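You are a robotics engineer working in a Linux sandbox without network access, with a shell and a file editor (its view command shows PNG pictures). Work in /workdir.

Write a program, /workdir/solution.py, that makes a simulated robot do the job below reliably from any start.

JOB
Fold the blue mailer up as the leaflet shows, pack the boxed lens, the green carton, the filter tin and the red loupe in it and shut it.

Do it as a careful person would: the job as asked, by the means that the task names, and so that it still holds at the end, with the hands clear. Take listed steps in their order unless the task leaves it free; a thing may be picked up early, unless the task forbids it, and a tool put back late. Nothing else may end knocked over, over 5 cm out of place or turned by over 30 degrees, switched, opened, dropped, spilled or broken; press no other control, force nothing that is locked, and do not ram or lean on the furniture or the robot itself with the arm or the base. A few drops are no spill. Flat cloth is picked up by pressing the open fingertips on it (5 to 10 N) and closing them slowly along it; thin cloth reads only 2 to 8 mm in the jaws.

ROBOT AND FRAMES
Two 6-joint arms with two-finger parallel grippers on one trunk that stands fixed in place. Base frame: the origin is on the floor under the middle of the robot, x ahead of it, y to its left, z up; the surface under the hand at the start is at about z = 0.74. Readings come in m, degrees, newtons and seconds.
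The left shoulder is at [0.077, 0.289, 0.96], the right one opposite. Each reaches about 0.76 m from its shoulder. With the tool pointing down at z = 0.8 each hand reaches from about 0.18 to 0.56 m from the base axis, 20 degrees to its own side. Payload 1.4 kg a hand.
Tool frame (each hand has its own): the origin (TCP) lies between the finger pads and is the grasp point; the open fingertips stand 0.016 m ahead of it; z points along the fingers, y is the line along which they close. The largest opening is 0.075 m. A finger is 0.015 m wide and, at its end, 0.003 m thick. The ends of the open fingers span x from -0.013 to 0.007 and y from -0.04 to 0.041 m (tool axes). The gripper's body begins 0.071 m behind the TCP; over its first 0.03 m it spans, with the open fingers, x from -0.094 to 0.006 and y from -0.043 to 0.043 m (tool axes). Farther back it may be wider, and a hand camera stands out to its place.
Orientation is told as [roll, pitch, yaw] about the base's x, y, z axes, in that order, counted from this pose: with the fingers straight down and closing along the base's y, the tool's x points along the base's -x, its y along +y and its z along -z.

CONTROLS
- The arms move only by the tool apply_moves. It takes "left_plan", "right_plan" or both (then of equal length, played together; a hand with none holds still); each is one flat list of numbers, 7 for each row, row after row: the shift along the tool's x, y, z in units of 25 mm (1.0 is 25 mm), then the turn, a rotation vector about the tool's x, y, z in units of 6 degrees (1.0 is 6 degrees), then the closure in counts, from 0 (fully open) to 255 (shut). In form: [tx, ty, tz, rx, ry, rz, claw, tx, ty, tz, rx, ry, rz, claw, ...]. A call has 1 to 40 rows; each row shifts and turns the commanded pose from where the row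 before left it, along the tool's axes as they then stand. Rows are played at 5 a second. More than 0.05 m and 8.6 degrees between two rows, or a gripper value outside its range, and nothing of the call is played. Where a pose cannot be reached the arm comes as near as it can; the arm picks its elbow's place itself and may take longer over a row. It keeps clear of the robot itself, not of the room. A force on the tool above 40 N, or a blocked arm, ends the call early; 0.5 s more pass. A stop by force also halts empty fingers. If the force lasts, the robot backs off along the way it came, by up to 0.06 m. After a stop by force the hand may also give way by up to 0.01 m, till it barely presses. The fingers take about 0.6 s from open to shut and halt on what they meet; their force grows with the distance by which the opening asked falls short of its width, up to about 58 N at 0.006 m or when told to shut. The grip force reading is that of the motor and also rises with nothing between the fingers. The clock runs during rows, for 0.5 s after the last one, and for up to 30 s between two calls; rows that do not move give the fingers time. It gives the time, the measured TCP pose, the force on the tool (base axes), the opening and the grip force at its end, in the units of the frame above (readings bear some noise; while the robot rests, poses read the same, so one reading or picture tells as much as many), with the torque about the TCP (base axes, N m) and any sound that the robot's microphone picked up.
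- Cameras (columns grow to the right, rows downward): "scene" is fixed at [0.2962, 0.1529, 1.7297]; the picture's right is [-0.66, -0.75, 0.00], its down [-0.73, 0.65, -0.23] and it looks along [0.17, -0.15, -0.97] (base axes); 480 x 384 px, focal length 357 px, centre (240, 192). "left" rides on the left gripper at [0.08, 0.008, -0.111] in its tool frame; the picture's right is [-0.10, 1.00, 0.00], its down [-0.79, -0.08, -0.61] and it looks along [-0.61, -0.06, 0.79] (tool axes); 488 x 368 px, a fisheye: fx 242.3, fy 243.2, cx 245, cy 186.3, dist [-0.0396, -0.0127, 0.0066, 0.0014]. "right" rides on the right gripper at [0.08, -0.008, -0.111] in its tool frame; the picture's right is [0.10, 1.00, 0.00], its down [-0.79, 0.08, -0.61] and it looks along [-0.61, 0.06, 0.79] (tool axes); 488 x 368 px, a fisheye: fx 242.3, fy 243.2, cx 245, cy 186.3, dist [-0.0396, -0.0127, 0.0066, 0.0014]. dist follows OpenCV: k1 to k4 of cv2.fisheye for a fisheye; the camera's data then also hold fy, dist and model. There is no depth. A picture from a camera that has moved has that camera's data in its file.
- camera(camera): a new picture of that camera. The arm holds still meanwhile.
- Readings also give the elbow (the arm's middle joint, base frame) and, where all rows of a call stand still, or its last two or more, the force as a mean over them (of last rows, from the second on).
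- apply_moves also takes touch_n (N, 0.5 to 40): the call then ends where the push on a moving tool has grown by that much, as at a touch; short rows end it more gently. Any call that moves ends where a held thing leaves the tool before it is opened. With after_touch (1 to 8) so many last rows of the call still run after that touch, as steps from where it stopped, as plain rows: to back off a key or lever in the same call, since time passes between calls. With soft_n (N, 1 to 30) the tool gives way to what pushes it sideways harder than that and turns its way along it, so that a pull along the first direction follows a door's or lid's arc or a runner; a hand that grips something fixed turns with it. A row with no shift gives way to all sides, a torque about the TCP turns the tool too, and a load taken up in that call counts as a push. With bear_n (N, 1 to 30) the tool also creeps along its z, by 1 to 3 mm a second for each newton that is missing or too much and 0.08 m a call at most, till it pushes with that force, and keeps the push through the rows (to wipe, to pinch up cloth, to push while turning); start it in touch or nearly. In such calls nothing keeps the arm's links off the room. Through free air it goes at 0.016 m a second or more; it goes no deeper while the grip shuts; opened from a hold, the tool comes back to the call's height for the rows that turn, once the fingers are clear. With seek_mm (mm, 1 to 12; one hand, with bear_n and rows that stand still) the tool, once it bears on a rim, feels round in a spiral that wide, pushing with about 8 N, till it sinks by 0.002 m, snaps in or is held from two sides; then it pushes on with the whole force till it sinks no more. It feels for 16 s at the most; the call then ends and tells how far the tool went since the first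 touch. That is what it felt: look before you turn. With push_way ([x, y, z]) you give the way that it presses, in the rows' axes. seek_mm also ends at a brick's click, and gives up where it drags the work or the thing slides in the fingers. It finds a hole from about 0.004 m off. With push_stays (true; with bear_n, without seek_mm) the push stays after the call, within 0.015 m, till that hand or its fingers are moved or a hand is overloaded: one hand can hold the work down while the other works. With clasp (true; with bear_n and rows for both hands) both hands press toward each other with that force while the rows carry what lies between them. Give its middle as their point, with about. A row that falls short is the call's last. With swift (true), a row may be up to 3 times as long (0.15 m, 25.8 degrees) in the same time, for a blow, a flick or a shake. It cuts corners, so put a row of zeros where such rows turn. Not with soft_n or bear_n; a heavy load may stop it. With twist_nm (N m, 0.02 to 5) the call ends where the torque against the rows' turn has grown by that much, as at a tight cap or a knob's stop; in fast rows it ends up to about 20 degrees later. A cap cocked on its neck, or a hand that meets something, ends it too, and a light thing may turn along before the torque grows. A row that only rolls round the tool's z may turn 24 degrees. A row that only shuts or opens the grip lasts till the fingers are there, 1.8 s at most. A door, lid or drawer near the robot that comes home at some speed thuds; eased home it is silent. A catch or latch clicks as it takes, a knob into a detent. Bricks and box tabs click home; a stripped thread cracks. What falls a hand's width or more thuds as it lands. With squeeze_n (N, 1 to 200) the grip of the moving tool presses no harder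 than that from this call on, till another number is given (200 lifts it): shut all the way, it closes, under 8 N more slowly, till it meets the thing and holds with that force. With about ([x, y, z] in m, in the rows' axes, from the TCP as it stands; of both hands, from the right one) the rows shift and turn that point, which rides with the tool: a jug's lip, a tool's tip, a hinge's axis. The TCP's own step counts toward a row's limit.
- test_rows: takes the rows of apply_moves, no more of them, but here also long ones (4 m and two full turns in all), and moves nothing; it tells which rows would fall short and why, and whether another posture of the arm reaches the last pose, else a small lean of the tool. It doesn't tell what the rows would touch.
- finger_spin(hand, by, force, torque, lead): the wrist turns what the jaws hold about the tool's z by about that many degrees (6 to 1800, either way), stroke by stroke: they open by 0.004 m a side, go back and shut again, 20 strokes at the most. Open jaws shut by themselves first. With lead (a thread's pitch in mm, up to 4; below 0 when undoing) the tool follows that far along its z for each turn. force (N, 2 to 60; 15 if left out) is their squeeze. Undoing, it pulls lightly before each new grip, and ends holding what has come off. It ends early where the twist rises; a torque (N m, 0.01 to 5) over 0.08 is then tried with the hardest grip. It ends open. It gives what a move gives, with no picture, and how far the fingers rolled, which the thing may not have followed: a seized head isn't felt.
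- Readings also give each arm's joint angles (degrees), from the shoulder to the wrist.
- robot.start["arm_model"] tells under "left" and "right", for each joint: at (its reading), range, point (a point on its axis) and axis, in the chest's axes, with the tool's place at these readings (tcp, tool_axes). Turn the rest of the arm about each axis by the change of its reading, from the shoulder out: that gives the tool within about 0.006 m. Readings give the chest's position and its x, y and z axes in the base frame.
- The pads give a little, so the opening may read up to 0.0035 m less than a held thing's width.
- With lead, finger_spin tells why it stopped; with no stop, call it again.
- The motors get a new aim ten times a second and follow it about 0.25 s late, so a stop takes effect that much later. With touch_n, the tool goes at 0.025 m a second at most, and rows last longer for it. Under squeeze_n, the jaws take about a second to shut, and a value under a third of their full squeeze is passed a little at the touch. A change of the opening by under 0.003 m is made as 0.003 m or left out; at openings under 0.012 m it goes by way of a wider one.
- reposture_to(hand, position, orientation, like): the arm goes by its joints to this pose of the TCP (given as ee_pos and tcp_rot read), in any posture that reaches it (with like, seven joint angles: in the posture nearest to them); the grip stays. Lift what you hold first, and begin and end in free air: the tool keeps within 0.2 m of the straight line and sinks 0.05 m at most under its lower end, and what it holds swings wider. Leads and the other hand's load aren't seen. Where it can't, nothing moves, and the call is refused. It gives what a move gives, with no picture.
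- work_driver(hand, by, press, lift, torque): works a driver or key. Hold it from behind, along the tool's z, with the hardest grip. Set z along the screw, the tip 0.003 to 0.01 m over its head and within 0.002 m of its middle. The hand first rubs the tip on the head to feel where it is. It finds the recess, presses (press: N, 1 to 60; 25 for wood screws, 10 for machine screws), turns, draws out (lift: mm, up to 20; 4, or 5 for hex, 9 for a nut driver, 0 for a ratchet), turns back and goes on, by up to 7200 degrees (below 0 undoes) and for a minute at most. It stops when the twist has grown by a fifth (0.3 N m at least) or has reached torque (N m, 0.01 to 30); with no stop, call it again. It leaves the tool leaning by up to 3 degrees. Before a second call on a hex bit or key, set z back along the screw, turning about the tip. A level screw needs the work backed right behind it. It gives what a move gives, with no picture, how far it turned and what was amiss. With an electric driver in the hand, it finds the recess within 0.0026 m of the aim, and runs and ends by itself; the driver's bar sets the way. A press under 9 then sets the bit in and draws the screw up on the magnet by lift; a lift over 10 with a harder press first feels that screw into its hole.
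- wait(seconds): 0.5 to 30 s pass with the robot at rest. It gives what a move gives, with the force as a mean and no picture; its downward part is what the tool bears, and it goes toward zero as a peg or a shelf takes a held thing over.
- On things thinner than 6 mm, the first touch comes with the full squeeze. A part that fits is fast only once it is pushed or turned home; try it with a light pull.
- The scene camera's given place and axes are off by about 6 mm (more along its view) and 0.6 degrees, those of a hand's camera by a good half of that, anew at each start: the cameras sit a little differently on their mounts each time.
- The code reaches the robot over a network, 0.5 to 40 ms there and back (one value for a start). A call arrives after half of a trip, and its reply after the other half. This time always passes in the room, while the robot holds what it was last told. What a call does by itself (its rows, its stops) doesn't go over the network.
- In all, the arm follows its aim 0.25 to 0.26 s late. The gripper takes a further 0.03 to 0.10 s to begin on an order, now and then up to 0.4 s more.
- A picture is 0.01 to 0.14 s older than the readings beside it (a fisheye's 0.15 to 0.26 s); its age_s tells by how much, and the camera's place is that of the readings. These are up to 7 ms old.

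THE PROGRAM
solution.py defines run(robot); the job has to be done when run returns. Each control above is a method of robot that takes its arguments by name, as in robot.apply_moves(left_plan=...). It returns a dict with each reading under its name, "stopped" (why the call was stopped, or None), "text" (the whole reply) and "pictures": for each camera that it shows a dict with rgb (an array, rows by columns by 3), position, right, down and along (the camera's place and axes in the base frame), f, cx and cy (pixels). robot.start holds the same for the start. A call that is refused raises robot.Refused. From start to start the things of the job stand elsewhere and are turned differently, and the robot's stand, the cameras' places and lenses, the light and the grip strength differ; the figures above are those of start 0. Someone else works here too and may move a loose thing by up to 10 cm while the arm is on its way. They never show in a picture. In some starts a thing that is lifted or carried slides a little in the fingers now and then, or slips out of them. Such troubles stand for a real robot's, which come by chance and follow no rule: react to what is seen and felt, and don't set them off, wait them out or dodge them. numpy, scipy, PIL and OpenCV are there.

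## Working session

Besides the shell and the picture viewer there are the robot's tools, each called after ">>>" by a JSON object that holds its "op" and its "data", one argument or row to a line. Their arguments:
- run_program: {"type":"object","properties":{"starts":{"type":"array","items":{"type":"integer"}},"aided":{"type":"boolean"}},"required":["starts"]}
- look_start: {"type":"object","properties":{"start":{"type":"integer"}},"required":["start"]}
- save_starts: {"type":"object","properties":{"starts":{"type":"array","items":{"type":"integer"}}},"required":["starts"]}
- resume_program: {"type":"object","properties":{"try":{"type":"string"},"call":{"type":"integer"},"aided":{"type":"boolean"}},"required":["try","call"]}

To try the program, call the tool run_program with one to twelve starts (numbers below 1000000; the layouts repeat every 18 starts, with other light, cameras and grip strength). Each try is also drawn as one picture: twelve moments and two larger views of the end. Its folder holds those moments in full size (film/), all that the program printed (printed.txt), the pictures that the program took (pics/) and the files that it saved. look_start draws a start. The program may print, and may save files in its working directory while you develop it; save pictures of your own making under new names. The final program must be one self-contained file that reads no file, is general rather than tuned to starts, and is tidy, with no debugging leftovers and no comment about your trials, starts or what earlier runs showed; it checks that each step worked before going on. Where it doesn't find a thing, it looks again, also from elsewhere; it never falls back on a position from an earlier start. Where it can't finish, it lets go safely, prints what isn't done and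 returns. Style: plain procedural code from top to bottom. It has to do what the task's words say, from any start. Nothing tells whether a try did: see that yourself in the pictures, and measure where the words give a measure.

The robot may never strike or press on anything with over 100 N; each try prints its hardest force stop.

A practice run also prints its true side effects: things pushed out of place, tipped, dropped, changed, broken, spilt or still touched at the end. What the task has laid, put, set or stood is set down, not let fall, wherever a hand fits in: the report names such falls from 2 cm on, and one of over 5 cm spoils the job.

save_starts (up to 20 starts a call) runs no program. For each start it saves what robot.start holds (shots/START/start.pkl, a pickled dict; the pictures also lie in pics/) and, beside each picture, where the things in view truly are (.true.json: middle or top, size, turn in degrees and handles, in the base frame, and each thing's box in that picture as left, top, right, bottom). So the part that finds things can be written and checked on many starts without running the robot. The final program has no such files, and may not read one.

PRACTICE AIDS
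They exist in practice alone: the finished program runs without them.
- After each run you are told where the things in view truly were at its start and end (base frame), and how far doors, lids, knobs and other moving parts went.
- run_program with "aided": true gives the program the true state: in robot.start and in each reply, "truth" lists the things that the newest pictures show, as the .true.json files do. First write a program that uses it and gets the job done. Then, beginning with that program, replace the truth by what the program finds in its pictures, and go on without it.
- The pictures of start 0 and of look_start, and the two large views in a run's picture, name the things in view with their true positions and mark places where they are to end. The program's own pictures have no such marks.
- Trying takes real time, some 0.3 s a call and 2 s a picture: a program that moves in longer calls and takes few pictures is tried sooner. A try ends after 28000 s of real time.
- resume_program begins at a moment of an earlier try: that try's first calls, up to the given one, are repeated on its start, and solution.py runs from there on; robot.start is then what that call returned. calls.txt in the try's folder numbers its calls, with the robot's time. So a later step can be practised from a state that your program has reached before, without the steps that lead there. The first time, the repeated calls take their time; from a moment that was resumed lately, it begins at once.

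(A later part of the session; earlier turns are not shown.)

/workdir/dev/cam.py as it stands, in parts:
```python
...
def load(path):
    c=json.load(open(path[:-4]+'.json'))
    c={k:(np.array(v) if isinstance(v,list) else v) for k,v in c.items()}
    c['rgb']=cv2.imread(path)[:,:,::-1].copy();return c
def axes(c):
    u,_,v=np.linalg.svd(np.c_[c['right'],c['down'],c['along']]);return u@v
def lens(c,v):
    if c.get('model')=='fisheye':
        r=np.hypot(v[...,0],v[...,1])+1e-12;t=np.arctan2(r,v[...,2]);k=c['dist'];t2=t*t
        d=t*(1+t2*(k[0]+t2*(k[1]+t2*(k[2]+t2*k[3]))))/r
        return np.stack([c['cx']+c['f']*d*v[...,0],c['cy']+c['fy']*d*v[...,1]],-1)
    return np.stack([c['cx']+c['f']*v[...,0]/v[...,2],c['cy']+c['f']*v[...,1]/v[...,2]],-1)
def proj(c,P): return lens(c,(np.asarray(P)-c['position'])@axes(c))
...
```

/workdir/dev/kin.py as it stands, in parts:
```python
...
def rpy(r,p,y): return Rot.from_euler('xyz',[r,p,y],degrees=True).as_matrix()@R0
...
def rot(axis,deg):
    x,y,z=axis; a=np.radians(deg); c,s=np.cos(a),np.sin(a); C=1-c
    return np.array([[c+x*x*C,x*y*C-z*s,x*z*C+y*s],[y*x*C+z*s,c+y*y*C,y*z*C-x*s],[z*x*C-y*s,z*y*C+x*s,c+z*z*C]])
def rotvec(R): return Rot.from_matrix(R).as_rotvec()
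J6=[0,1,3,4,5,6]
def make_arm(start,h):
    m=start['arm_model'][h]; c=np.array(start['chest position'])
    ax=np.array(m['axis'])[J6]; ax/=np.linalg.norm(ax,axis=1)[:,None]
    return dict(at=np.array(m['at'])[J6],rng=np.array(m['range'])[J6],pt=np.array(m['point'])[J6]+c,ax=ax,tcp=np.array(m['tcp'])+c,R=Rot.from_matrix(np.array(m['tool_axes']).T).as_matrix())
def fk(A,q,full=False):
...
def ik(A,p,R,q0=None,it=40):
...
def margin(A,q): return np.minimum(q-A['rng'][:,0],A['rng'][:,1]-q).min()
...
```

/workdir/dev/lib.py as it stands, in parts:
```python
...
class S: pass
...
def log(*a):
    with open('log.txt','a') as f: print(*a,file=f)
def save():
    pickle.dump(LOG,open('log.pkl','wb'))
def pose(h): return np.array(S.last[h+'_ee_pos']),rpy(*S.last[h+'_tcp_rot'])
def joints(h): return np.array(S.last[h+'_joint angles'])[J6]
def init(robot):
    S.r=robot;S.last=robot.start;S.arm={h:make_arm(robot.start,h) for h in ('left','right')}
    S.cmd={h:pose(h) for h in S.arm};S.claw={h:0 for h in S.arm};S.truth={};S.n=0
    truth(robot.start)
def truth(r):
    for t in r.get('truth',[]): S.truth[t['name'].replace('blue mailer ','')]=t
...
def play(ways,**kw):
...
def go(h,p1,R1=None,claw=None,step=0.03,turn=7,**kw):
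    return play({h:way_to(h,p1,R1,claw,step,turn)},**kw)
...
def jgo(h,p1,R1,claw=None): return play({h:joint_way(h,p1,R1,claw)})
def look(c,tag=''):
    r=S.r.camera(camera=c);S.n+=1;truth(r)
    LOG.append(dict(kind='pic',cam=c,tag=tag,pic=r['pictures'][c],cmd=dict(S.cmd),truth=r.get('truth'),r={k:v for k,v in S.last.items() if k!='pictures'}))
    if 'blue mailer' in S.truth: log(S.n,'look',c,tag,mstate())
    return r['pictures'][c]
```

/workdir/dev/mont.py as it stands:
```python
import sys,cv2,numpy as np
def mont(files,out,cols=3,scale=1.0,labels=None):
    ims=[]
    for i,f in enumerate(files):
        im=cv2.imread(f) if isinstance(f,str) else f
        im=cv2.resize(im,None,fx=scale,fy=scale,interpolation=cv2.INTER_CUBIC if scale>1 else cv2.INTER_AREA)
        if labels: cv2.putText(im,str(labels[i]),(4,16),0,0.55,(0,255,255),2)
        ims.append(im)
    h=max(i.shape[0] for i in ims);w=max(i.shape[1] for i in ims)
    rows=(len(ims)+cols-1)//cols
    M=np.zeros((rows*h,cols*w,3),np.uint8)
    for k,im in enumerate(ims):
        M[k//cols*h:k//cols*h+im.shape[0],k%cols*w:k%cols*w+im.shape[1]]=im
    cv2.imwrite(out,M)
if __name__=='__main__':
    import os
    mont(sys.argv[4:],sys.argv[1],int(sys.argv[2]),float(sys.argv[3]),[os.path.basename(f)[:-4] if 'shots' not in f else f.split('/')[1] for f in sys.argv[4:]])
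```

View /workdir/view/a.png

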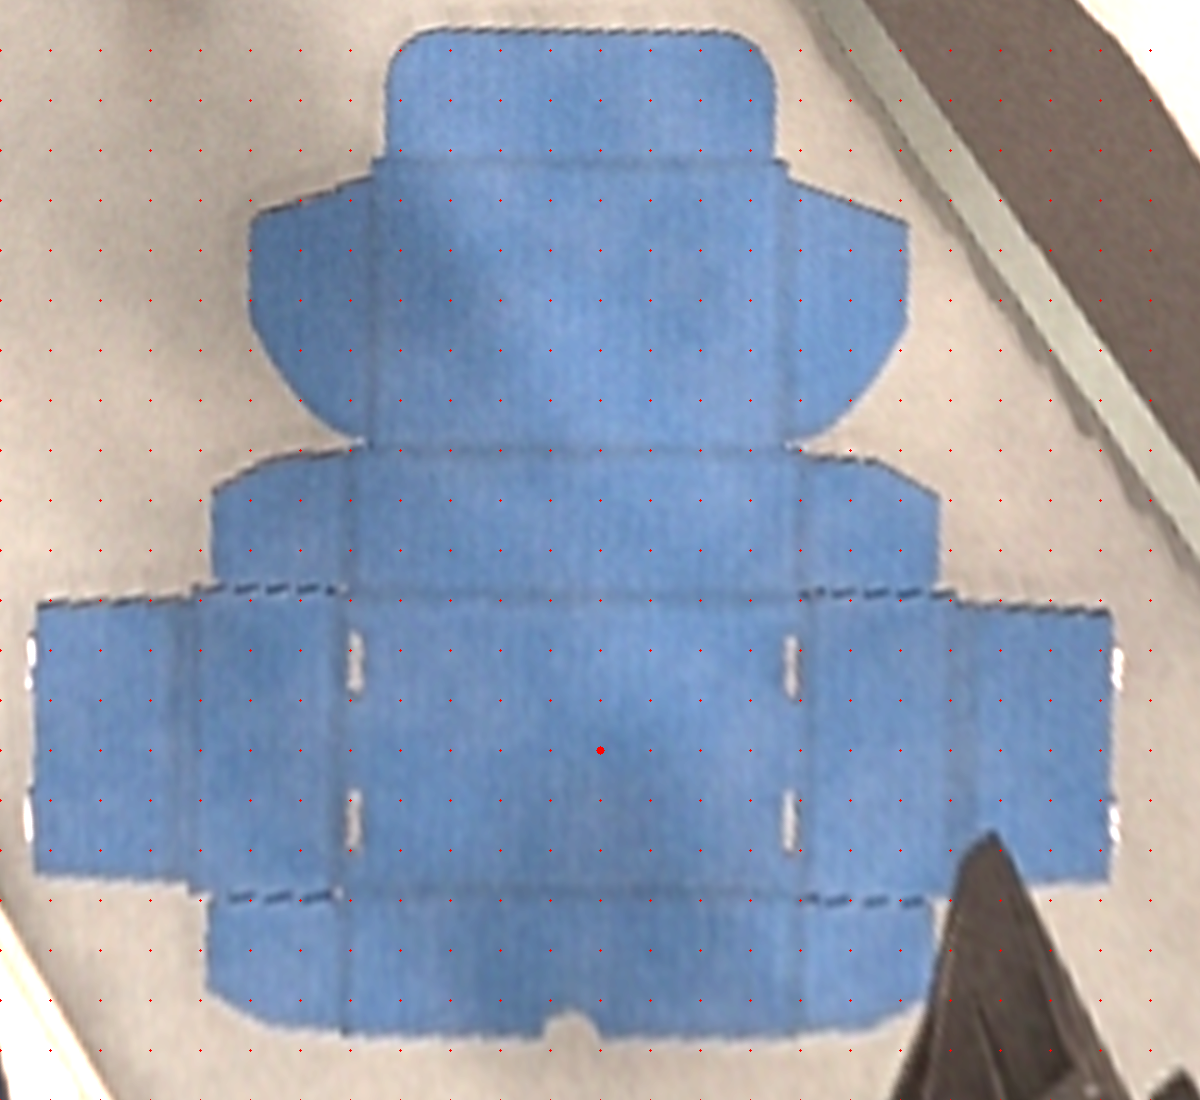

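```bash
cd /workdir; cat > dev/model.py <<'E'
import numpy as np
from kin import rot
# name: (parent, pivot, axis, outline) in mm; x to the right, y to the lid, flat
def _arc(cx,cy,r,a0,a1,n): return [(cx+r*np.cos(a),cy+r*np.sin(a)) for a in np.radians(np.linspace(a0,a1,n))]
PAN={'base':(None,(0,0),(1,0),[(-93,-59),(93,-59),(93,59),(-93,59)]),
 'front':('base',(0,-59),(-1,0),[(-90,-117)]+_arc(0,-117,10.5,180,0,7)+[(90,-117),(90,-59),(-90,-59)]),
 'back':('base',(0,59),(1,0),[(-90,59),(90,59),(90,117),(-90,117)]),
 'lid':('back',(0,117),(1,0),[(-83,117),(83,117),(83,232),(-83,232)]),
 'tuck':('lid',(0,232),(1,0),[(-78,232),(78,232)]+_arc(58,263,20,0,90,5)+_arc(-58,263,20,90,180,5))}
for s,n in ((1,'R'),(-1,'L')):
    m=lambda pts:[(s*x,y) for x,y in pts][::s]
    PAN['fear'+n]=('front',(s*90,0),(0,-s),m([(90,-116),(121,-113),(145,-99),(145,-62),(90,-61)]))
    PAN['bear'+n]=('back',(s*90,0),(0,-s),m([(90,61),(145,62),(145,99),(121,113),(90,116)]))
    PAN['outer'+n]=('base',(s*93,0),(0,-s),m([(93,-59.5),(151.5,-59.5),(151.5,59.5),(93,59.5)]))
    PAN['top'+n]=('outer'+n,(s*151.5,0),(0,-s),m([(151.5,-57),(158,-57),(158,57),(151.5,57)]))
    PAN['inner'+n]=('top'+n,(s*158,0),(0,-s),m([(158,-56),(215,-54),(215,54),(158,56)]))
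    PAN['wing'+n]=('lid',(s*82,0),(0,-s),m([(82,120),(95,123),(110,134),(122,150),(131,167),(131,209),(82,225)]))
TRUE={'front':'front wall','back':'back wall','lid':'lid','tuck':'tuck flap'}
for n,w in (('R','right'),('L','left')):
    TRUE.update({'fear'+n:w+' front ear','bear'+n:w+' back ear','outer'+n:w+' outer wall','top'+n:w+' wall top','inner'+n:w+' inner wall','wing'+n:w+' lid wing'})
def frames(ang):
    F={}
    for n,(par,pv,ax,_) in PAN.items():
        if par is None: F[n]=(np.eye(3),np.zeros(3));continue
        R,t=F[par];r=rot([*ax,0],ang.get(n,0));p=np.array([*pv,0])/1000
        F[n]=(R@r,t+R@(p-r@p))
    return F
def flat_edges(step=4.):
    import cv2
    P=[];N=[]
    polys=[np.array(v[3],np.float32) for v in PAN.values()]
    for poly in polys:
        for a,b in zip(poly,np.roll(poly,-1,0)):
            L=np.linalg.norm(b-a);k=max(1,int(L/step));t=(b-a)/L;n=np.array([t[1],-t[0]])
            for i in range(k):
                p=a+(b-a)*(i+.5)/k
                if all(cv2.pointPolygonTest(q,tuple(map(float,p+n*d)),False)<0 for q in polys for d in (1.5,4,7)): P.append(p);N.append(n)
    return np.c_[np.array(P)/1000,np.zeros(len(P))],np.c_[np.array(N),np.zeros(len(P))]
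E
cat > dev/vis0.py <<'E'
import numpy as np,cv2
from cam import *
from model import *
from kin import *
from scipy.ndimage import map_coordinates
EP,EN=flat_edges()
def blueness(c):
    im=cv2.GaussianBlur(c['rgb'].astype(np.float32),(0,0),0.7)
    return (im[...,2]-im[...,0])/(im.sum(-1)+30),im.mean(-1)
def fit_cam(c,Rm,tm,show=None):
    """camera pose given the flat blank at Rm,tm"""
    b,g=blueness(c);R=axes(c);t=c['position'].copy()
    P=EP@Rm.T+tm;N=EN@Rm.T
    im=cv2.GaussianBlur(c['rgb'].astype(np.float32),(0,0),0.7)
    for rng in (30,30,20,12,8,5,3,3):
        uv=lens(c,(P-t)@R);T=np.cross(N,Rm[:,2]);tt=lens(c,(P+T*1e-3-t)@R)-uv
        n=np.c_[tt[:,1],-tt[:,0]];n/=np.linalg.norm(n,axis=1)[:,None]
        n*=np.sign(((lens(c,(P+N*1e-3-t)@R)-uv)*n).sum(1))[:,None]
        s=np.arange(-rng-3,rng+3.01,0.5);Q=uv[:,None]+s[None,:,None]*n[:,None]
        B=map_coordinates(b,[Q[...,1],Q[...,0]],order=1,cval=np.nan);G=map_coordinates(g,[Q[...,1],Q[...,0]],order=1)
        D=np.nan_to_num(B[:,:-12]-B[:,12:])*(G[:,12:]>0.95*G[:,:-12])*(G[:,12:]>55)
        D=D*np.exp(-0.5*(s[6:-6]/(rng*1.2))**2)
        k=D.argmax(1);ok=D.max(1)>0.06
        off=np.zeros(len(P))
        for i in np.nonzero(ok)[0]:
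            col=np.stack([map_coordinates(im[...,ch],[Q[i,k[i]:k[i]+13,1],Q[i,k[i]:k[i]+13,0]],order=1) for ch in range(3)],1)
            d=col[-1]-col[0];a=np.clip((col-col[0])@d/(d@d+1e-6),0,1)
            off[i]=s[k[i]]+0.5*((1-a).sum()-0.5)
        tgt=uv+off[:,None]*n
        for it in range(4):
            def res(d):
                R2=Rot.from_rotvec(d[:3]).as_matrix()@R
                return ((lens(c,(P[ok]-t-d[3:])@R2)-tgt[ok])*n[ok]).sum(1)
            r=res(np.zeros(6));J=np.stack([(res(np.eye(6)[j]*1e-5)-r)/1e-5 for j in range(6)],1)
            w=1/(1+(r/max(0.5,rng/4))**2)
            H=J.T@(J*w[:,None])+np.diag([1/.05**2]*3+[1/.01**2]*3)*(rng/6)**2
            d=-np.linalg.solve(H,J.T@(w*r));R=Rot.from_rotvec(d[:3]).as_matrix()@R;t=t+d[3:]
    if show is not None:
        o=cv2.resize(c['rgb'][:,:,::-1],None,fx=2,fy=2)
        for p,k in zip(lens(c,(P-t)@R),ok): cv2.circle(o,tuple(np.round((p+.25)*2).astype(int)),1,(0,255,0) if k else (0,0,255),-1)
        show.append(o)
    return R,t,int((np.abs(r)<1).sum()),float(np.median(np.abs(r))),H
def true_pose(truth):
    A=[];B=[]
    for n,w in TRUE.items():
        t=truth.get(w)
        piv={'front':(0,-59),'back':(0,59),'lid':(0,117.3),'tuck':(0,232),'fear':(90,-88.3),'bear':(90,88.3),'outer':(93,0),'top':(151.5,0),'inner':(158,0),'wing':(82,173)}[n.rstrip('LR')]
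        if t: A.append([piv[0]*(-1 if n[-1]=='L' else 1)/1000,piv[1]/1000]);B.append(t['pivot'][:2])
    A.append([0,0]);B.append(truth['blue mailer']['centre'][:2])
    A=np.array(A);B=np.array(B);a=A-A.mean(0);b=B-B.mean(0)
    yaw=np.degrees(np.arctan2((a[:,0]*b[:,1]-a[:,1]*b[:,0]).sum(),(a*b).sum()));R=rot([0,0,1],yaw)
    return R,np.r_[B.mean(0)-R[:2,:2]@A.mean(0),0.7415]
E
cat > solution.py <<'E'
import sys;sys.path.insert(0,'/workdir/dev')
from lib import *
def run(robot):
  init(robot)
  try:
    rng=np.random.default_rng(1)
    m=np.array(S.truth['blue mailer']['centre'])
    for h,o,s in (('right','left',-1),('left','right',1)):
        jgo(o,[0.25,-s*0.42,0.95],rpy(0,0,-s*20))
        if h=='right': jgo(h,[0.25,s*0.42,0.95],rpy(0,0,s*20));look('scene')
        k=0
        while k<22:
            p=m+[rng.uniform(-.04,.12),rng.uniform(-.1,.1)+s*0.03,rng.uniform(.04,.16)]
            R=rot([0,0,1],rng.uniform(-110,50)*s)@rpy(rng.uniform(-30,30),rng.uniform(-25,25),0)
            q,e=ik(S.arm[h],p,R)
            if e>1e-4 or margin(S.arm[h],q)<6: continue
            go(h,S.cmd[h][0]+[0,0,0.03]) if S.cmd[h][0][2]<0.82 else None
            jgo(h,p,R,255 if k%3==2 else 0);play({h:[(p,R,S.claw[h])]*2});look(h);k+=1
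        go(h,S.cmd[h][0]+[0,0,0.05])
  finally: save()
E
```

```text
(no output)
```

>>> {"op": "run_program", "data": {
  "starts": [7],
  "aided": true
}}

```text
start 7: the program ran to its end; ended at 166 s after 152 calls; force stops 0; side effects: none; picture: runs/004_start7/film.png
truly, at the start (base frame, m): blue mailer middle [0.346, -0.045, 0.741], turned -90.0 degrees; boxed lens middle [0.488, 0.225, 0.753], turned 117.0 degrees; blue mailer inside top [0.35, -0.045, 0.743], turned -90.0 degrees; green carton middle [0.392, 0.282, 0.751], turned 154.0 degrees; filter tin middle [0.4, -0.363, 0.75], turned -111.0 degrees; red loupe middle [0.481, -0.302, 0.754], turned 150.0 degrees; blue mailer right inner wall middle [0.345, -0.232, 0.741], turned to 0.0 degrees (shut 90.0, open 0.0); blue mailer right wall top middle [0.345, -0.2, 0.741], turned to 0.0 degrees (shut 90.0, open 0.0); blue mailer right outer wall middle [0.346, -0.168, 0.741], turned to -0.0 degrees (shut 90.0, open 0.0); blue mailer right back ear middle [0.432, -0.162, 0.741], turned to 0.0 degrees (shut 90.0, open 0.0); blue mailer right front ear middle [0.259, -0.161, 0.741], turned to -0.0 degrees (shut 90.0, open 0.0); blue mailer right lid wing middle [0.521, -0.149, 0.741], turned to 0.0 degrees (shut 90.0, open 0.0); blue mailer left front ear middle [0.26, 0.071, 0.741], turned to -0.0 degrees (shut 90.0, open 0.0); blue mailer left outer wall middle [0.347, 0.077, 0.741], turned to -0.0 degrees (shut 90.0, open 0.0); blue mailer left wall top middle [0.347, 0.11, 0.741], turned to 0.0 degrees (shut 90.0, open 0.0); blue mailer back wall middle [0.434, -0.046, 0.741], turned to -0.0 degrees (shut 90.0, open 0.0)
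truly, at the end (base frame, m): blue mailer middle [0.346, -0.045, 0.741], turned -90.0 degrees; boxed lens middle [0.488, 0.225, 0.753], turned 117.0 degrees; blue mailer inside top [0.35, -0.045, 0.743], turned -90.0 degrees; filter tin middle [0.4, -0.363, 0.75], turned -111.0 degrees; red loupe middle [0.481, -0.302, 0.754], turned 150.0 degrees; blue mailer back wall middle [0.434, -0.046, 0.741], turned to -0.0 degrees (shut 90.0, open 0.0); blue mailer front wall middle [0.258, -0.045, 0.741], turned to 0.0 degrees (shut 90.0, open 0.0); blue mailer left outer wall middle [0.347, 0.077, 0.741], turned to -0.0 degrees (shut 90.0, open 0.0); blue mailer right outer wall middle [0.346, -0.168, 0.741], turned to -0.0 degrees (shut 90.0, open 0.0); blue mailer left back ear middle [0.433, 0.07, 0.741], turned to 0.0 degrees (shut 90.0, open 0.0); blue mailer right back ear middle [0.432, -0.162, 0.741], turned to 0.0 degrees (shut 90.0, open 0.0); blue mailer left front ear middle [0.26, 0.071, 0.741], turned to -0.0 degrees (shut 90.0, open 0.0); blue mailer left wall top middle [0.347, 0.11, 0.741], turned to 0.0 degrees (shut 90.0, open 0.0); blue mailer right front ear middle [0.259, -0.161, 0.741], turned to -0.0 degrees (shut 90.0, open 0.0); blue mailer right wall top middle [0.345, -0.2, 0.741], turned to 0.0 degrees (shut 90.0, open 0.0); blue mailer lid middle [0.521, -0.046, 0.741], turned to -0.0 degrees (shut 90.0, open 0.0)
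truly, parts that move: blue mailer right inner wall turns from 90 (shut) to 0 (open) degrees: 0 at the start, 0 to 0 on the way, 0 at the end; blue mailer right wall top turns from 90 (shut) to 0 (open) degrees: 0 at the start, 0 to 0 on the way, 0 at the end; blue mailer right outer wall turns from 90 (shut) to 0 (open) degrees: -0 at the start, -0 to -0 on the way, -0 at the end; blue mailer right back ear turns from 90 (shut) to 0 (open) degrees: 0 at the start, 0 to 0 on the way, 0 at the end; blue mailer right front ear turns from 90 (shut) to 0 (open) degrees: -0 at the start, -0 to -0 on the way, -0 at the end; blue mailer right lid wing turns from 90 (shut) to 0 (open) degrees: 0 at the start, 0 to 0 on the way, 0 at the end; blue mailer left front ear turns from 90 (shut) to 0 (open) degrees: -0 at the start, -0 to -0 on the way, -0 at the end; blue mailer left outer wall turns from 90 (shut) to 0 (open) degrees: -0 at the start, -0 to -0 on the way, -0 at the end
```

```bash
cd /workdir; cat > dev/t.py <<'E'
import sys,pickle;sys.path.insert(0,'/workdir/dev')
from lib import *
from vis0 import *
from mont import mont
L=pickle.load(open('runs/004_start7/log.pkl','rb'))
T={}
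for e in L:
    for t in e.get('truth') or []: T[t['name'].replace('blue mailer ','')]=t
Rm,tm=true_pose(T);print(tm,np.degrees(rotvec(Rm)))
show=[];D=[]
for e in L:
    if e['kind']!='pic' or e['cam']=='scene': continue
    c=e['pic'];h=e['cam'];p=np.array(e['r'][h+'_ee_pos']);R=rpy(*e['r'][h+'_tcp_rot'])
    Rc,tc,n,med,H=fit_cam(c,Rm,tm,show)
    dR=Rc@axes(c).T;p2=tc+dR@(p-c['position'])
    print(h[0],n,round(med,2),'dp',np.round((p2-p)*1000,1),'dR',np.round(np.degrees(rotvec(dR)),1),'q',np.round(e['r'][h+'_joint angles'])[J6].astype(int))
    D.append(dict(h=h,q=np.array(e['r'][h+'_joint angles'])[J6],p=p,R=R,Rc=Rc,tc=tc,Rn=axes(c),tn=c['position'],H=H,n=n,cmd=e['cmd'][h],F=e['r'][h+'_force'],M=e['r'][h+'_ft_torque']))
pickle.dump(D,open('dev/cal7.pkl','wb'))
mont(show[1:44:8],'view/a.png',3,0.55)
E
python3 dev/t.py
```

```text
[ 0.346 -0.045  0.742] [ -0.     -0.    -90.281]
r 223 0.16 dp [  5.8 -12.   -5. ] dR [-2.5  1.9 -1.5] q [40 63 49 78 95 83]
r 236 0.22 dp [  5.4 -13.7  -5.7] dR [-2.6  1.2 -1.6] q [ 50  49  75  57 112  15]
r 256 0.19 dp [ 2.5 -8.6  0.1] dR [-2.7  1.3 -1.1] q [ 41  46  74  82 101 -22]
r 329 0.17 dp [ 2.7 -2.7  0.1] dR [-1.7  3.  -1. ] q [14 46 75 74 75 27]
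r 200 0.17 dp [  3.  -14.   -1.1] dR [-2.7  0.7 -1.5] q [ 51  46  81  72  97 -46]
r 255 0.28 dp [ 3.  -3.2 -4.5] dR [-0.9  4.1 -1.2] q [ 13   6 125  34  74  42]
r 301 0.28 dp [ 1.2 -2.7 -4.3] dR [-0.9  3.7 -1.3] q [ 13  10 124  30  74  19]
r 209 0.14 dp [ -2.2 -11.7  -4.8] dR [-2.4  2.4 -1.6] q [ 34  64  34  80  69 -38]
r 290 0.21 dp [-3.6 -6.2 -7. ] dR [-1.2  2.9 -1.3] q [ 24  28  94  49  86 -58]
r 264 0.26 dp [ -2.1 -11.7  -8.9] dR [-1.3  2.6 -1.6] q [ 30  24 113  29  89 -78]
r 244 0.26 dp [  5.1 -10.8  -5.2] dR [-2.5  3.2 -1.7] q [ 37  26 108  36  86  43]
r 257 0.21 dp [-1.2 -8.1 -6.5] dR [-2.   2.7 -1.3] q [ 32  40  72  55  82 -22]
r 237 0.23 dp [ -0.  -13.1  -7. ] dR [-1.6  1.9 -1.5] q [ 35  42  89  40 108 -66]
r 209 0.16 dp [-1.  -4.5 -2.1] dR [-1.7  2.5 -1.2] q [ 21  42  82  57  80 -22]
r 244 0.2 dp [  1.5 -12.4  -5.6] dR [-2.3  2.2 -1.4] q [ 42  46  64  62  92 -10]
r 213 0.27 dp [  0.8 -10.2  -3.8] dR [-2.4  1.7 -1.3] q [ 41  28 111  41 101 -19]
r 163 0.27 dp [ 1.6 -9.3 -7.3] dR [-1.9  2.4 -1.2] q [ 39  38  99  27 109   7]
r 226 0.2 dp [  4.9 -12.7  -6.8] dR [-2.3  2.3 -1.6] q [ 41  36  93  38 103  52]
r 287 0.26 dp [ 4.3 -5.4 -0.9] dR [-2.5  2.7 -1. ] q [25 50 82 69 77 46]
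r 219 0.21 dp [  2.6 -13.5  -4.8] dR [-3.   2.2 -1.5] q [46 44 71 62 80 -6]
r 195 0.2 dp [-0.8 -6.1 -3.5] dR [-2.   3.4 -1.2] q [ 25  40 101  32  61  -7]
r 192 0.21 dp [  3.7 -12.   -4.6] dR [-2.5  1.6 -1.6] q [45 50 78 51 97  6]
l 230 0.17 dp [-0.8 -0.2  0.7] dR [ 0.2 -1.6 -1.7] q [ 41  40  80  42 100 -22]
l 323 0.2 dp [-4.2 -2.2 -1.5] dR [-0.3 -2.4 -2. ] q [34 32 96 57 88 47]
l 287 0.24 dp [-4.4 -0.7 -1.4] dR [ 0.2 -2.2 -1.4] q [ 47  31 111  17  95  48]
l 232 0.2 dp [-3.1  0.4 -2.6] dR [-0.1 -2.5 -1.3] q [47 38 99 25 85 33]
l 267 0.23 dp [-4.7 -2.1 -2.6] dR [ 0.  -1.5 -1.5] q [ 57  50  57  62 112  50]
l 246 0.26 dp [-1.6  0.6 -5.4] dR [-0.2 -2.7 -1.5] q [ 31  43  92  35  57 -20]
l 257 0.3 dp [-5.4 -2.7 -1.9] dR [ 0.3 -1.7 -1.5] q [ 52  31  99  36 112  79]
l 269 0.3 dp [-5.2 -3.  -1.8] dR [ 0.1 -1.8 -1.6] q [ 54  36  93  43 110  82]
l 249 0.19 dp [ 1.6 -1.2 -2.5] dR [-0.1 -2.2 -1.7] q [ 34  53  68  49  72 -56]
l 234 0.26 dp [-6.2 -1.2 -0.6] dR [ 0.8 -2.4 -1.4] q [ 25  26 116  10  78  34]
l 249 0.21 dp [-1.1 -0.3 -3.3] dR [-0.6 -2.2 -1.7] q [43 50 62 69 84 13]
l 183 0.26 dp [-1.3  0.6 -1.7] dR [-0.6 -2.  -1.1] q [ 65  38 102   7 107 -21]
l 200 0.25 dp [-6.1 -2.6 -2.5] dR [-0.1 -2.2 -1.7] q [38 55 50 60 76 64]
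l 257 0.18 dp [-1.8 -0.9 -4. ] dR [-0.7 -2.  -1.6] q [50 61 44 76 87 24]
l 194 0.4 dp [-6.1 -5.2 -0.9] dR [ 0.  -1.6 -2. ] q [41 34 99 46 99 76]
l 262 0.34 dp [-3.1  0.2 -1. ] dR [-0.1 -1.7 -1.6] q [ 51  30 101  31 104  39]
l 266 0.19 dp [-4.4 -1.6 -3.6] dR [-0.6 -2.4 -1.9] q [43 50 68 65 80 34]
l 258 0.28 dp [-3.4  0.2 -1.7] dR [ 0.1 -2.2 -1.2] q [ 45  28 107  20  88  32]
l 221 0.25 dp [-6.9 -5.5 -1.2] dR [ 0.2 -2.  -1.9] q [40 35 92 45 99 86]
l 244 0.18 dp [ 1.5 -0.5 -1.9] dR [-0.  -2.1 -1.3] q [ 48  32  84  42  83 -31]
l 231 0.25 dp [-5.3 -1.3 -3.1] dR [-0.1 -2.4 -1.9] q [36 54 59 59 81 39]
l 222 0.19 dp [ 3.3 -1.7 -4.9] dR [-0.9 -2.1 -1.6] q [ 48  59  47  78  77 -38]
```

View /workdir/view/a.png

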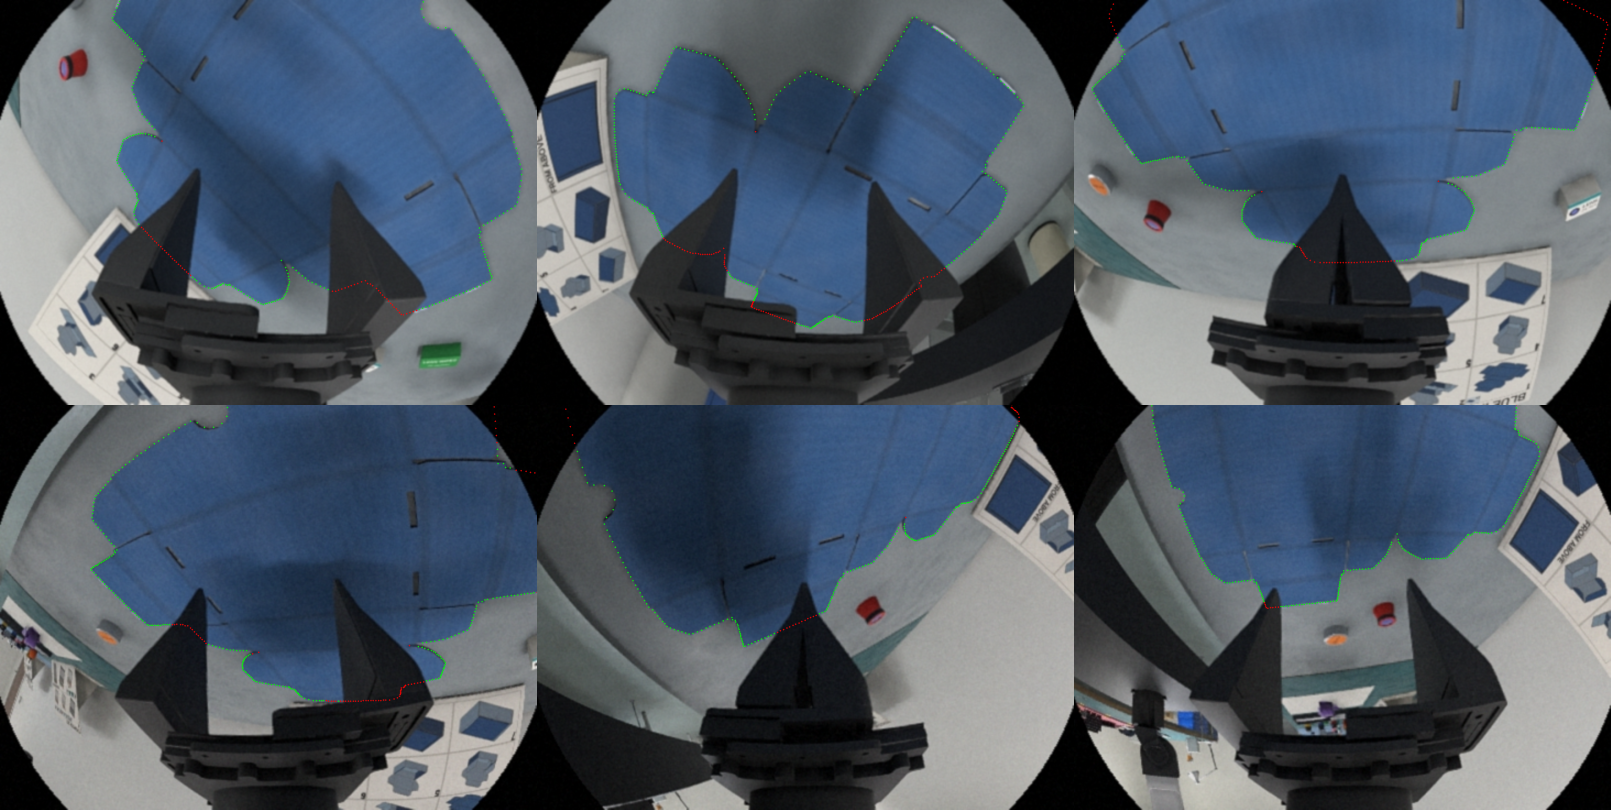

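```bash
cd /workdir; cat > dev/t.py <<'E'
import sys,pickle;sys.path.insert(0,'/workdir/dev')
from lib import *
from scipy.optimize import least_squares
st=pickle.load(open('/workdir/shots/7/start.pkl','rb'))
D=pickle.load(open('dev/cal7.pkl','rb'))
def feats(A,d):
    q,_=ik(A,d['p'],d['R'],d['q']);p,R,J,P=fk(A,q,True)
    pts=[(P[1]+P[2])/2,(P[2]+P[3])/2,P[4],p-0.11*R[:,2]-0.04*R[:,0]];ms=[1.0,0.9,0.4,0.75];first=[1,2,3,5]
    g=np.zeros(6)
    for c,m,f in zip(pts,ms,first):
        for j in range(f+1): g[j]+=np.cross(c-P[j],[0,0,-9.81*m])@J[3:,j]
    qc,_=ik(A,*d['cmd'],q)
    return q,g,qc-q
for h in ('right','left'):
    A=make_arm(st,h);E=[d for d in D if d['h']==h];Fs=[feats(A,d) for d in E]
    for mode in ('off','off+g','off+g+back','off+g+sin','off+g+scale','off+g+link'):
        def res(x):
            out=[]
            for d,(q,g,lag) in zip(E,Fs):
                dq=x[:6].copy()
                if 'g' in mode: dq+=x[12:18]*g
                if 'back' in mode: dq+=x[18:24]*np.tanh(lag/0.1)
                if 'scale' in mode: dq+=x[18:24]*(q-[35,45,80,50,90,0])/50
                if 'sin' in mode: dq+=x[18:24]*np.sin(np.radians(q))+x[24:30]*np.cos(np.radians(q))
                p,R=fk(A,q+dq);p0,Rr=fk(A,q)
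                if 'link' in mode: p=p+x[18:21]*1e-3+np.cross(np.radians([*x[21:23],0]),p-A['pt'][0]);R=Rot.from_rotvec(np.radians([*x[21:23],0])).as_matrix()@R
                Rc=R@Rot.from_rotvec(np.radians(x[6:9])).as_matrix()@d['R'].T@d['Rn'];tc=p+R@(d['R'].T@(d['tn']-d['p'])+x[9:12]*1e-3)
                a=rotvec(d['Rc']@Rc.T);b=d['tc']-tc+np.cross(a,d['p']-d['tn'])
                out.append(np.r_[np.degrees(a)*3,b*1000])
            return np.r_[np.ravel(out),x[:6]/5,x[6:9]/0.6,x[9:12]/5,x[12:]/5]
        r=least_squares(res,np.zeros(30));e=r.fun[:6*len(E)].reshape(-1,6)/[3,3,3,1,1,1]
        print(h,mode,'rms',e.std(0),'\n   off',r.x[:6],'mount',r.x[6:12],'\n   g',r.x[12:18],'x',r.x[18:24])
E
python3 dev/t.py
```

```text
right off rms [0.306 0.454 0.177 1.608 2.552 0.958] 
   off [-1.401  1.705 -2.331  3.659  0.238  0.315] mount [ 0.343  0.164 -0.182 -1.51   2.522  3.659] 
   g [0. 0. 0. 0. 0. 0.] x [0. 0. 0. 0. 0. 0.]
right off+g rms [0.464 0.242 0.189 1.006 2.473 0.774] 
   off [-1.404  2.76  -2.791  3.805  0.222  0.273] mount [ 0.386  0.024 -0.156 -1.028  2.579  3.865] 
   g [-0.    -0.103  0.022  0.839 -1.868  0.722] x [0. 0. 0. 0. 0. 0.]
right off+g+back rms [0.423 0.261 0.134 1.223 1.78  0.697] 
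   off [-1.366  2.746 -3.029  3.723  0.243  0.296] mount [ 0.373  0.001 -0.145 -1.116  2.436  3.075] 
   g [-0.    -0.088  0.096  0.715 -1.844  0.158] x [-0.259 -0.117 -0.062 -0.032 -0.036 -0.019]
right off+g+sin rms [0.409 0.278 0.203 1.105 1.538 0.653] 
   off [-3.833  2.061 -0.47   1.942 -0.37   0.475] mount [ 0.342 -0.032 -0.126 -0.734  2.791 -0.038] 
   g [ 0.     0.339 -0.545  1.091  0.672 -3.303] x [-0.08  -3.604 -0.007  1.329  0.662  0.01 ]
right off+g+scale rms [0.395 0.286 0.222 1.072 1.634 0.756] 
   off [-1.394  2.409 -2.242  3.3    0.298  0.286] mount [ 0.318 -0.021 -0.128 -0.838  2.68   0.078] 
   g [ 0.    -0.021 -0.049  0.367  0.891 -3.023] x [-1.447 -0.852 -0.265 -0.151  0.678  0.006]
right off+g+link rms [0.185 0.21  0.159 0.644 1.107 0.441] 
   off [-0.086  1.066 -0.007  3.082 -0.151  1.432] mount [ 0.378 -0.02  -0.069 -0.758  2.88   3.485] 
   g [ 0.     0.042 -0.034  0.903  1.492  1.469] x [13.171 -3.714 -2.686  0.432 -1.238  0.   ]
left off rms [0.194 0.202 0.165 0.964 0.857 1.096] 
   off [ 0.811 -0.406  1.314 -2.262  0.97  -1.163] mount [-0.063 -0.287 -0.028  4.498  1.591 -0.75 ] 
   g [0. 0. 0. 0. 0. 0.] x [0. 0. 0. 0. 0. 0.]
left off+g rms [0.187 0.162 0.166 0.938 0.699 0.899] 
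   off [ 0.805 -1.553  0.97  -2.259  0.902 -1.167] mount [-0.136 -0.306 -0.033  4.702  1.665  1.21 ] 
   g [0.    0.104 0.08  0.745 0.583 2.226] x [0. 0. 0. 0. 0. 0.]
left off+g+back rms [0.2   0.144 0.105 0.568 0.745 0.845] 
   off [ 0.845 -1.593  1.073 -2.312  0.891 -1.187] mount [-0.148 -0.33  -0.031  4.65   1.585  0.532] 
   g [0.    0.121 0.057 0.62  0.367 1.496] x [-0.129 -0.06  -0.037 -0.015 -0.085 -0.083]
left off+g+sin rms [0.188 0.155 0.103 0.703 0.697 0.895] 
   off [ 2.455 -1.953  1.229 -3.186  1.235 -1.217] mount [-0.08  -0.389 -0.034  4.54   1.656  0.031] 
   g [ 0.    -0.06   0.144  0.461 -2.866  1.117] x [-1.565  1.687 -0.557  0.499 -0.294 -0.081]
left off+g+scale rms [0.194 0.161 0.116 0.748 0.725 0.9  ] 
   off [ 0.903 -0.477  0.878 -2.305  0.935 -1.116] mount [-0.093 -0.426 -0.036  4.436  1.676  0.082] 
   g [-0.    -0.002  0.111  0.526 -3.59   1.144] x [-0.479  0.187 -0.185 -0.127 -1.618 -0.082]
left off+g+link rms [0.195 0.143 0.165 0.795 0.485 0.638] 
   off [ 0.283 -0.73   0.864 -1.973  0.585 -1.563] mount [ 0.002 -0.219 -0.034  4.051  1.868  0.707] 
   g [-0.     0.109  0.007  0.757  1.177  2.776] x [-3.392 -2.509 -1.829 -0.282 -0.839  0.   ]
```

```bash
cd /workdir; cat > dev/t.py <<'E'
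import sys,pickle;sys.path.insert(0,'/workdir/dev')
from lib import *
from cam import *
from mont import mont
L=pickle.load(open('runs/004_start7/log.pkl','rb'))
ims=[]
for h in ('left','right'):
  for shut in (0,1):
    E=[e for e in L if e['kind']=='pic' and e['cam']==h and (e['r'][h+'_gripper_width']<0.01)==shut]
    im=np.mean([e['pic']['rgb'] for e in E],0)
    e=E[0];c=dict(e['pic']);p=np.array(e['r'][h+'_ee_pos']);R=rpy(*e['r'][h+'_tcp_rot'])
    print(h,e['r'][h+'_gripper_width'],R.T@(c['position']-p),(R.T@axes(c)).T.ravel(),c['f'],c['cx'],c['cy'])
    o=cv2.resize((255*(im/255)**0.5).astype(np.uint8)[:,:,::-1],None,fx=4,fy=4,interpolation=cv2.INTER_CUBIC)
    for z in (0,0.016):
      for y in ((0,) if shut else (-.0375,.0375)):
        for x in (0.007,-0.013):
            u=proj(c,p+R@[x,y,z]);cv2.circle(o,tuple(np.round((u+.375)*4).astype(int)),3,(0,0,255) if z else (0,255,0),-1)
    ims.append(o[520:960,600:1400])
mont(ims,'view/a.png',2,1)
E
python3 dev/t.py
```

```text
left 0.075 [ 0.08   0.008 -0.111] [-0.097  0.995  0.    -0.787 -0.077 -0.613 -0.61  -0.06   0.79 ] 242.3 245.0 186.3
left 0.0 [ 0.08   0.008 -0.111] [-0.096  0.995  0.001 -0.787 -0.075 -0.612 -0.609 -0.06   0.791] 242.3 245.0 186.3
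right 0.075 [ 0.081 -0.007 -0.111] [ 0.097  0.995  0.002 -0.787  0.078 -0.613 -0.61   0.058  0.79 ] 242.3 245.0 186.3
right 0.0 [ 0.079 -0.007 -0.111] [ 0.097  0.995  0.001 -0.788  0.077 -0.611 -0.608  0.059  0.791] 242.3 245.0 186.3
```

View /workdir/view/a.png

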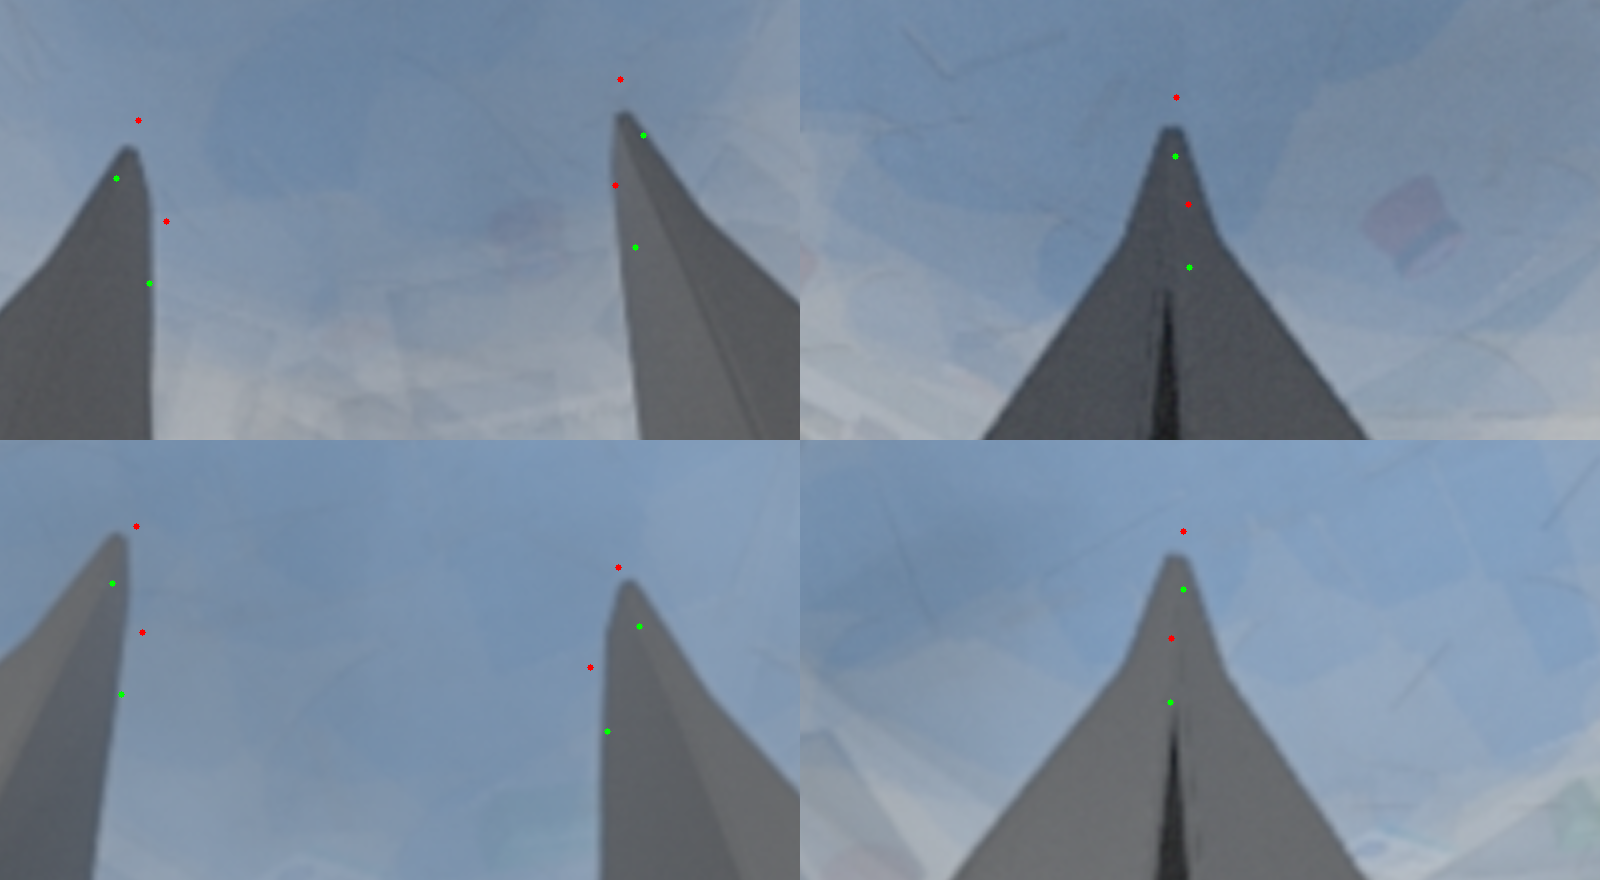

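```bash
cd /workdir; cat > dev/t.py <<'E'
import sys,pickle;sys.path.insert(0,'/workdir/dev')
from lib import *
st=pickle.load(open('/workdir/shots/7/start.pkl','rb'))
L=pickle.load(open('runs/004_start7/log.pkl','rb'))
for h in ('right','left'):
    A=make_arm(st,h);prev=None;k=0
    for e in L:
        if e['kind']!='move': continue
        r=e['r'];q=np.array(r[h+'_joint angles'])[J6];qc,_=ik(A,*e['cmd'][h],q)
        if prev is not None and np.abs(qc-prev).max()>1e-2 and k<12: print(h[0],np.sign(np.round(qc-prev)).astype(int),np.round(qc-q,2),r[h+'_force'],r[h+'_ft_torque']);k+=1;show=k<4
        elif prev is not None and k and show: print('     hold           ',np.round(qc-q,2),r[h+'_force'],r[h+'_ft_torque']);show=False
        prev=qc
E
python3 dev/t.py
```

```text
r [-1 -1  1 -1  1 -1] [-0.68 -0.52  0.45 -0.23 -0.1  -0.59] [0.7, -0.5, 0.7] [0.01, 0.01, -0.01]
r [ 1  1 -1  1  1  1] [ 0.09  0.06  0.82 -0.27  0.48  0.24] [-2.9, -1.2, 0.1] [0.02, -0.01, 0.06]
     hold            [-0.01  0.06  0.82 -0.27  0.48  0.24] [-1.8, -1.1, -0.5] [0.02, -0.02, 0.02]
r [ 0 -1 -1  1  0  0] [-0.11 -0.92  0.41 -0.19  0.48  0.24] [-1.0, -0.3, -0.6] [0.03, 0.06, -0.01]
r [ 1 -1  1 -1  1 -1] [ 0.35 -1.1   0.76 -0.5   0.75 -0.33] [1.6, 1.3, -0.1] [0.01, 0.02, -0.05]
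r [ 0 -1 -1  1  0  0] [ 0.35 -1.06 -0.32  0.13  0.75 -0.33] [0.5, 0.2, -1.5] [0.04, -0.02, -0.03]
r [-1  0  1  1 -1 -1] [-0.23 -0.69  0.14  0.11 -0.26 -0.54] [-1.1, -0.8, -1.3] [0.0, -0.05, 0.01]
r [-1  1  0 -1 -1  1] [-0.26  0.76 -0.49  0.05 -0.63  0.31] [1.4, 0.1, 0.2] [0.0, 0.03, 0.01]
r [ 1 -1  1 -1  1 -1] [ 0.49 -0.66  0.25 -0.27  0.75 -0.25] [1.0, 1.3, -0.7] [-0.03, -0.01, -0.02]
r [-1 -1  1 -1 -1  1] [-0.26 -0.54  0.57 -0.56 -0.58  0.65] [1.6, 0.5, -0.4] [0.0, 0.02, 0.01]
r [ 0  1 -1 -1  0 -1] [-0.15  0.54 -0.54 -0.83 -0.   -0.28] [-0.3, -0.9, -0.6] [0.0, 0.01, -0.02]
r [ 1  1 -1  1 -1 -1] [ 0.39  1.4  -2.37  1.03 -0.32 -0.15] [-0.7, -1.4, -0.3] [-0.01, -0.04, -0.02]
r [-1 -1  1 -1  1 -1] [-0.62 -1.22  1.29 -0.55  0.28 -0.7 ] [1.4, 0.4, -0.9] [-0.01, 0.01, -0.02]
l [ 1  1 -1 -1  1 -1] [ 0.25  0.6  -0.23 -0.91  0.51 -0.48] [-2.1, 1.8, -0.9] [-0.02, 0.02, -0.03]
     hold            [ 0.05  0.6  -0.23 -0.91  0.51 -0.48] [-1.2, 0.5, -0.4] [0.0, 0.03, 0.01]
l [-1 -1  1  1 -1  1] [-0.24 -0.71  0.55  0.31 -0.54  0.37] [0.5, -1.0, -0.6] [-0.01, -0.03, -0.03]
     hold            [-0.24 -0.71  0.55  0.31 -0.54  0.37] [0.3, -1.6, 0.3] [0.02, -0.02, 0.0]
l [ 1 -1  1 -1  1  1] [ 0.28 -0.84  0.58 -0.67  0.35  0.24] [-0.1, -1.6, -0.7] [0.01, 0.03, -0.01]
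     hold            [ 0.18 -0.84  0.58 -0.57  0.35  0.24] [1.5, -1.0, -0.2] [0.03, 0.0, 0.01]
l [ 0 -1 -1  1  0  0] [ 0.18 -0.99 -0.54  0.61  0.25  0.24] [0.3, -0.9, -0.7] [-0.03, -0.06, 0.02]
l [ 0  1 -1  1 -1 -1] [ 0.18  0.78 -0.67  0.28 -0.49 -0.38] [-0.7, 1.7, -0.4] [0.02, -0.01, 0.05]
l [ 0 -1 -1  1  0  0] [ 0.38 -0.83 -0.67  0.28 -0.49 -0.18] [0.6, 0.1, -0.8] [-0.03, -0.01, 0.0]
l [ 1  1 -1  1  1  1] [ 0.35  1.18 -1.28  0.81  0.5   0.35] [-2.1, 1.7, 0.8] [-0.02, 0.02, -0.05]
l [-1 -1  1 -1 -1 -1] [-0.09 -0.62  0.46 -0.47 -0.57 -0.25] [2.2, -1.2, -0.6] [0.01, -0.03, 0.0]
l [ 0 -1 -1  1  0  0] [ 0.01 -0.91 -0.53  0.51 -0.57 -0.15] [-0.4, -1.1, 0.5] [0.02, -0.03, 0.02]
l [ 1 -1  1 -1  1  1] [ 0.38 -0.73  0.36 -0.08  0.56  0.65] [0.8, -0.1, 0.0] [0.0, 0.04, -0.01]
l [ 1  1 -1  1 -1  1] [ 0.02  0.81 -0.9   0.64 -0.38 -0.01] [-1.6, 3.2, -0.4] [0.02, -0.04, 0.01]
l [-1  1 -1  1 -1 -1] [-0.14  0.86 -0.82  0.34 -0.34 -0.27] [-1.9, 0.6, -0.2] [-0.01, 0.0, 0.04]
```

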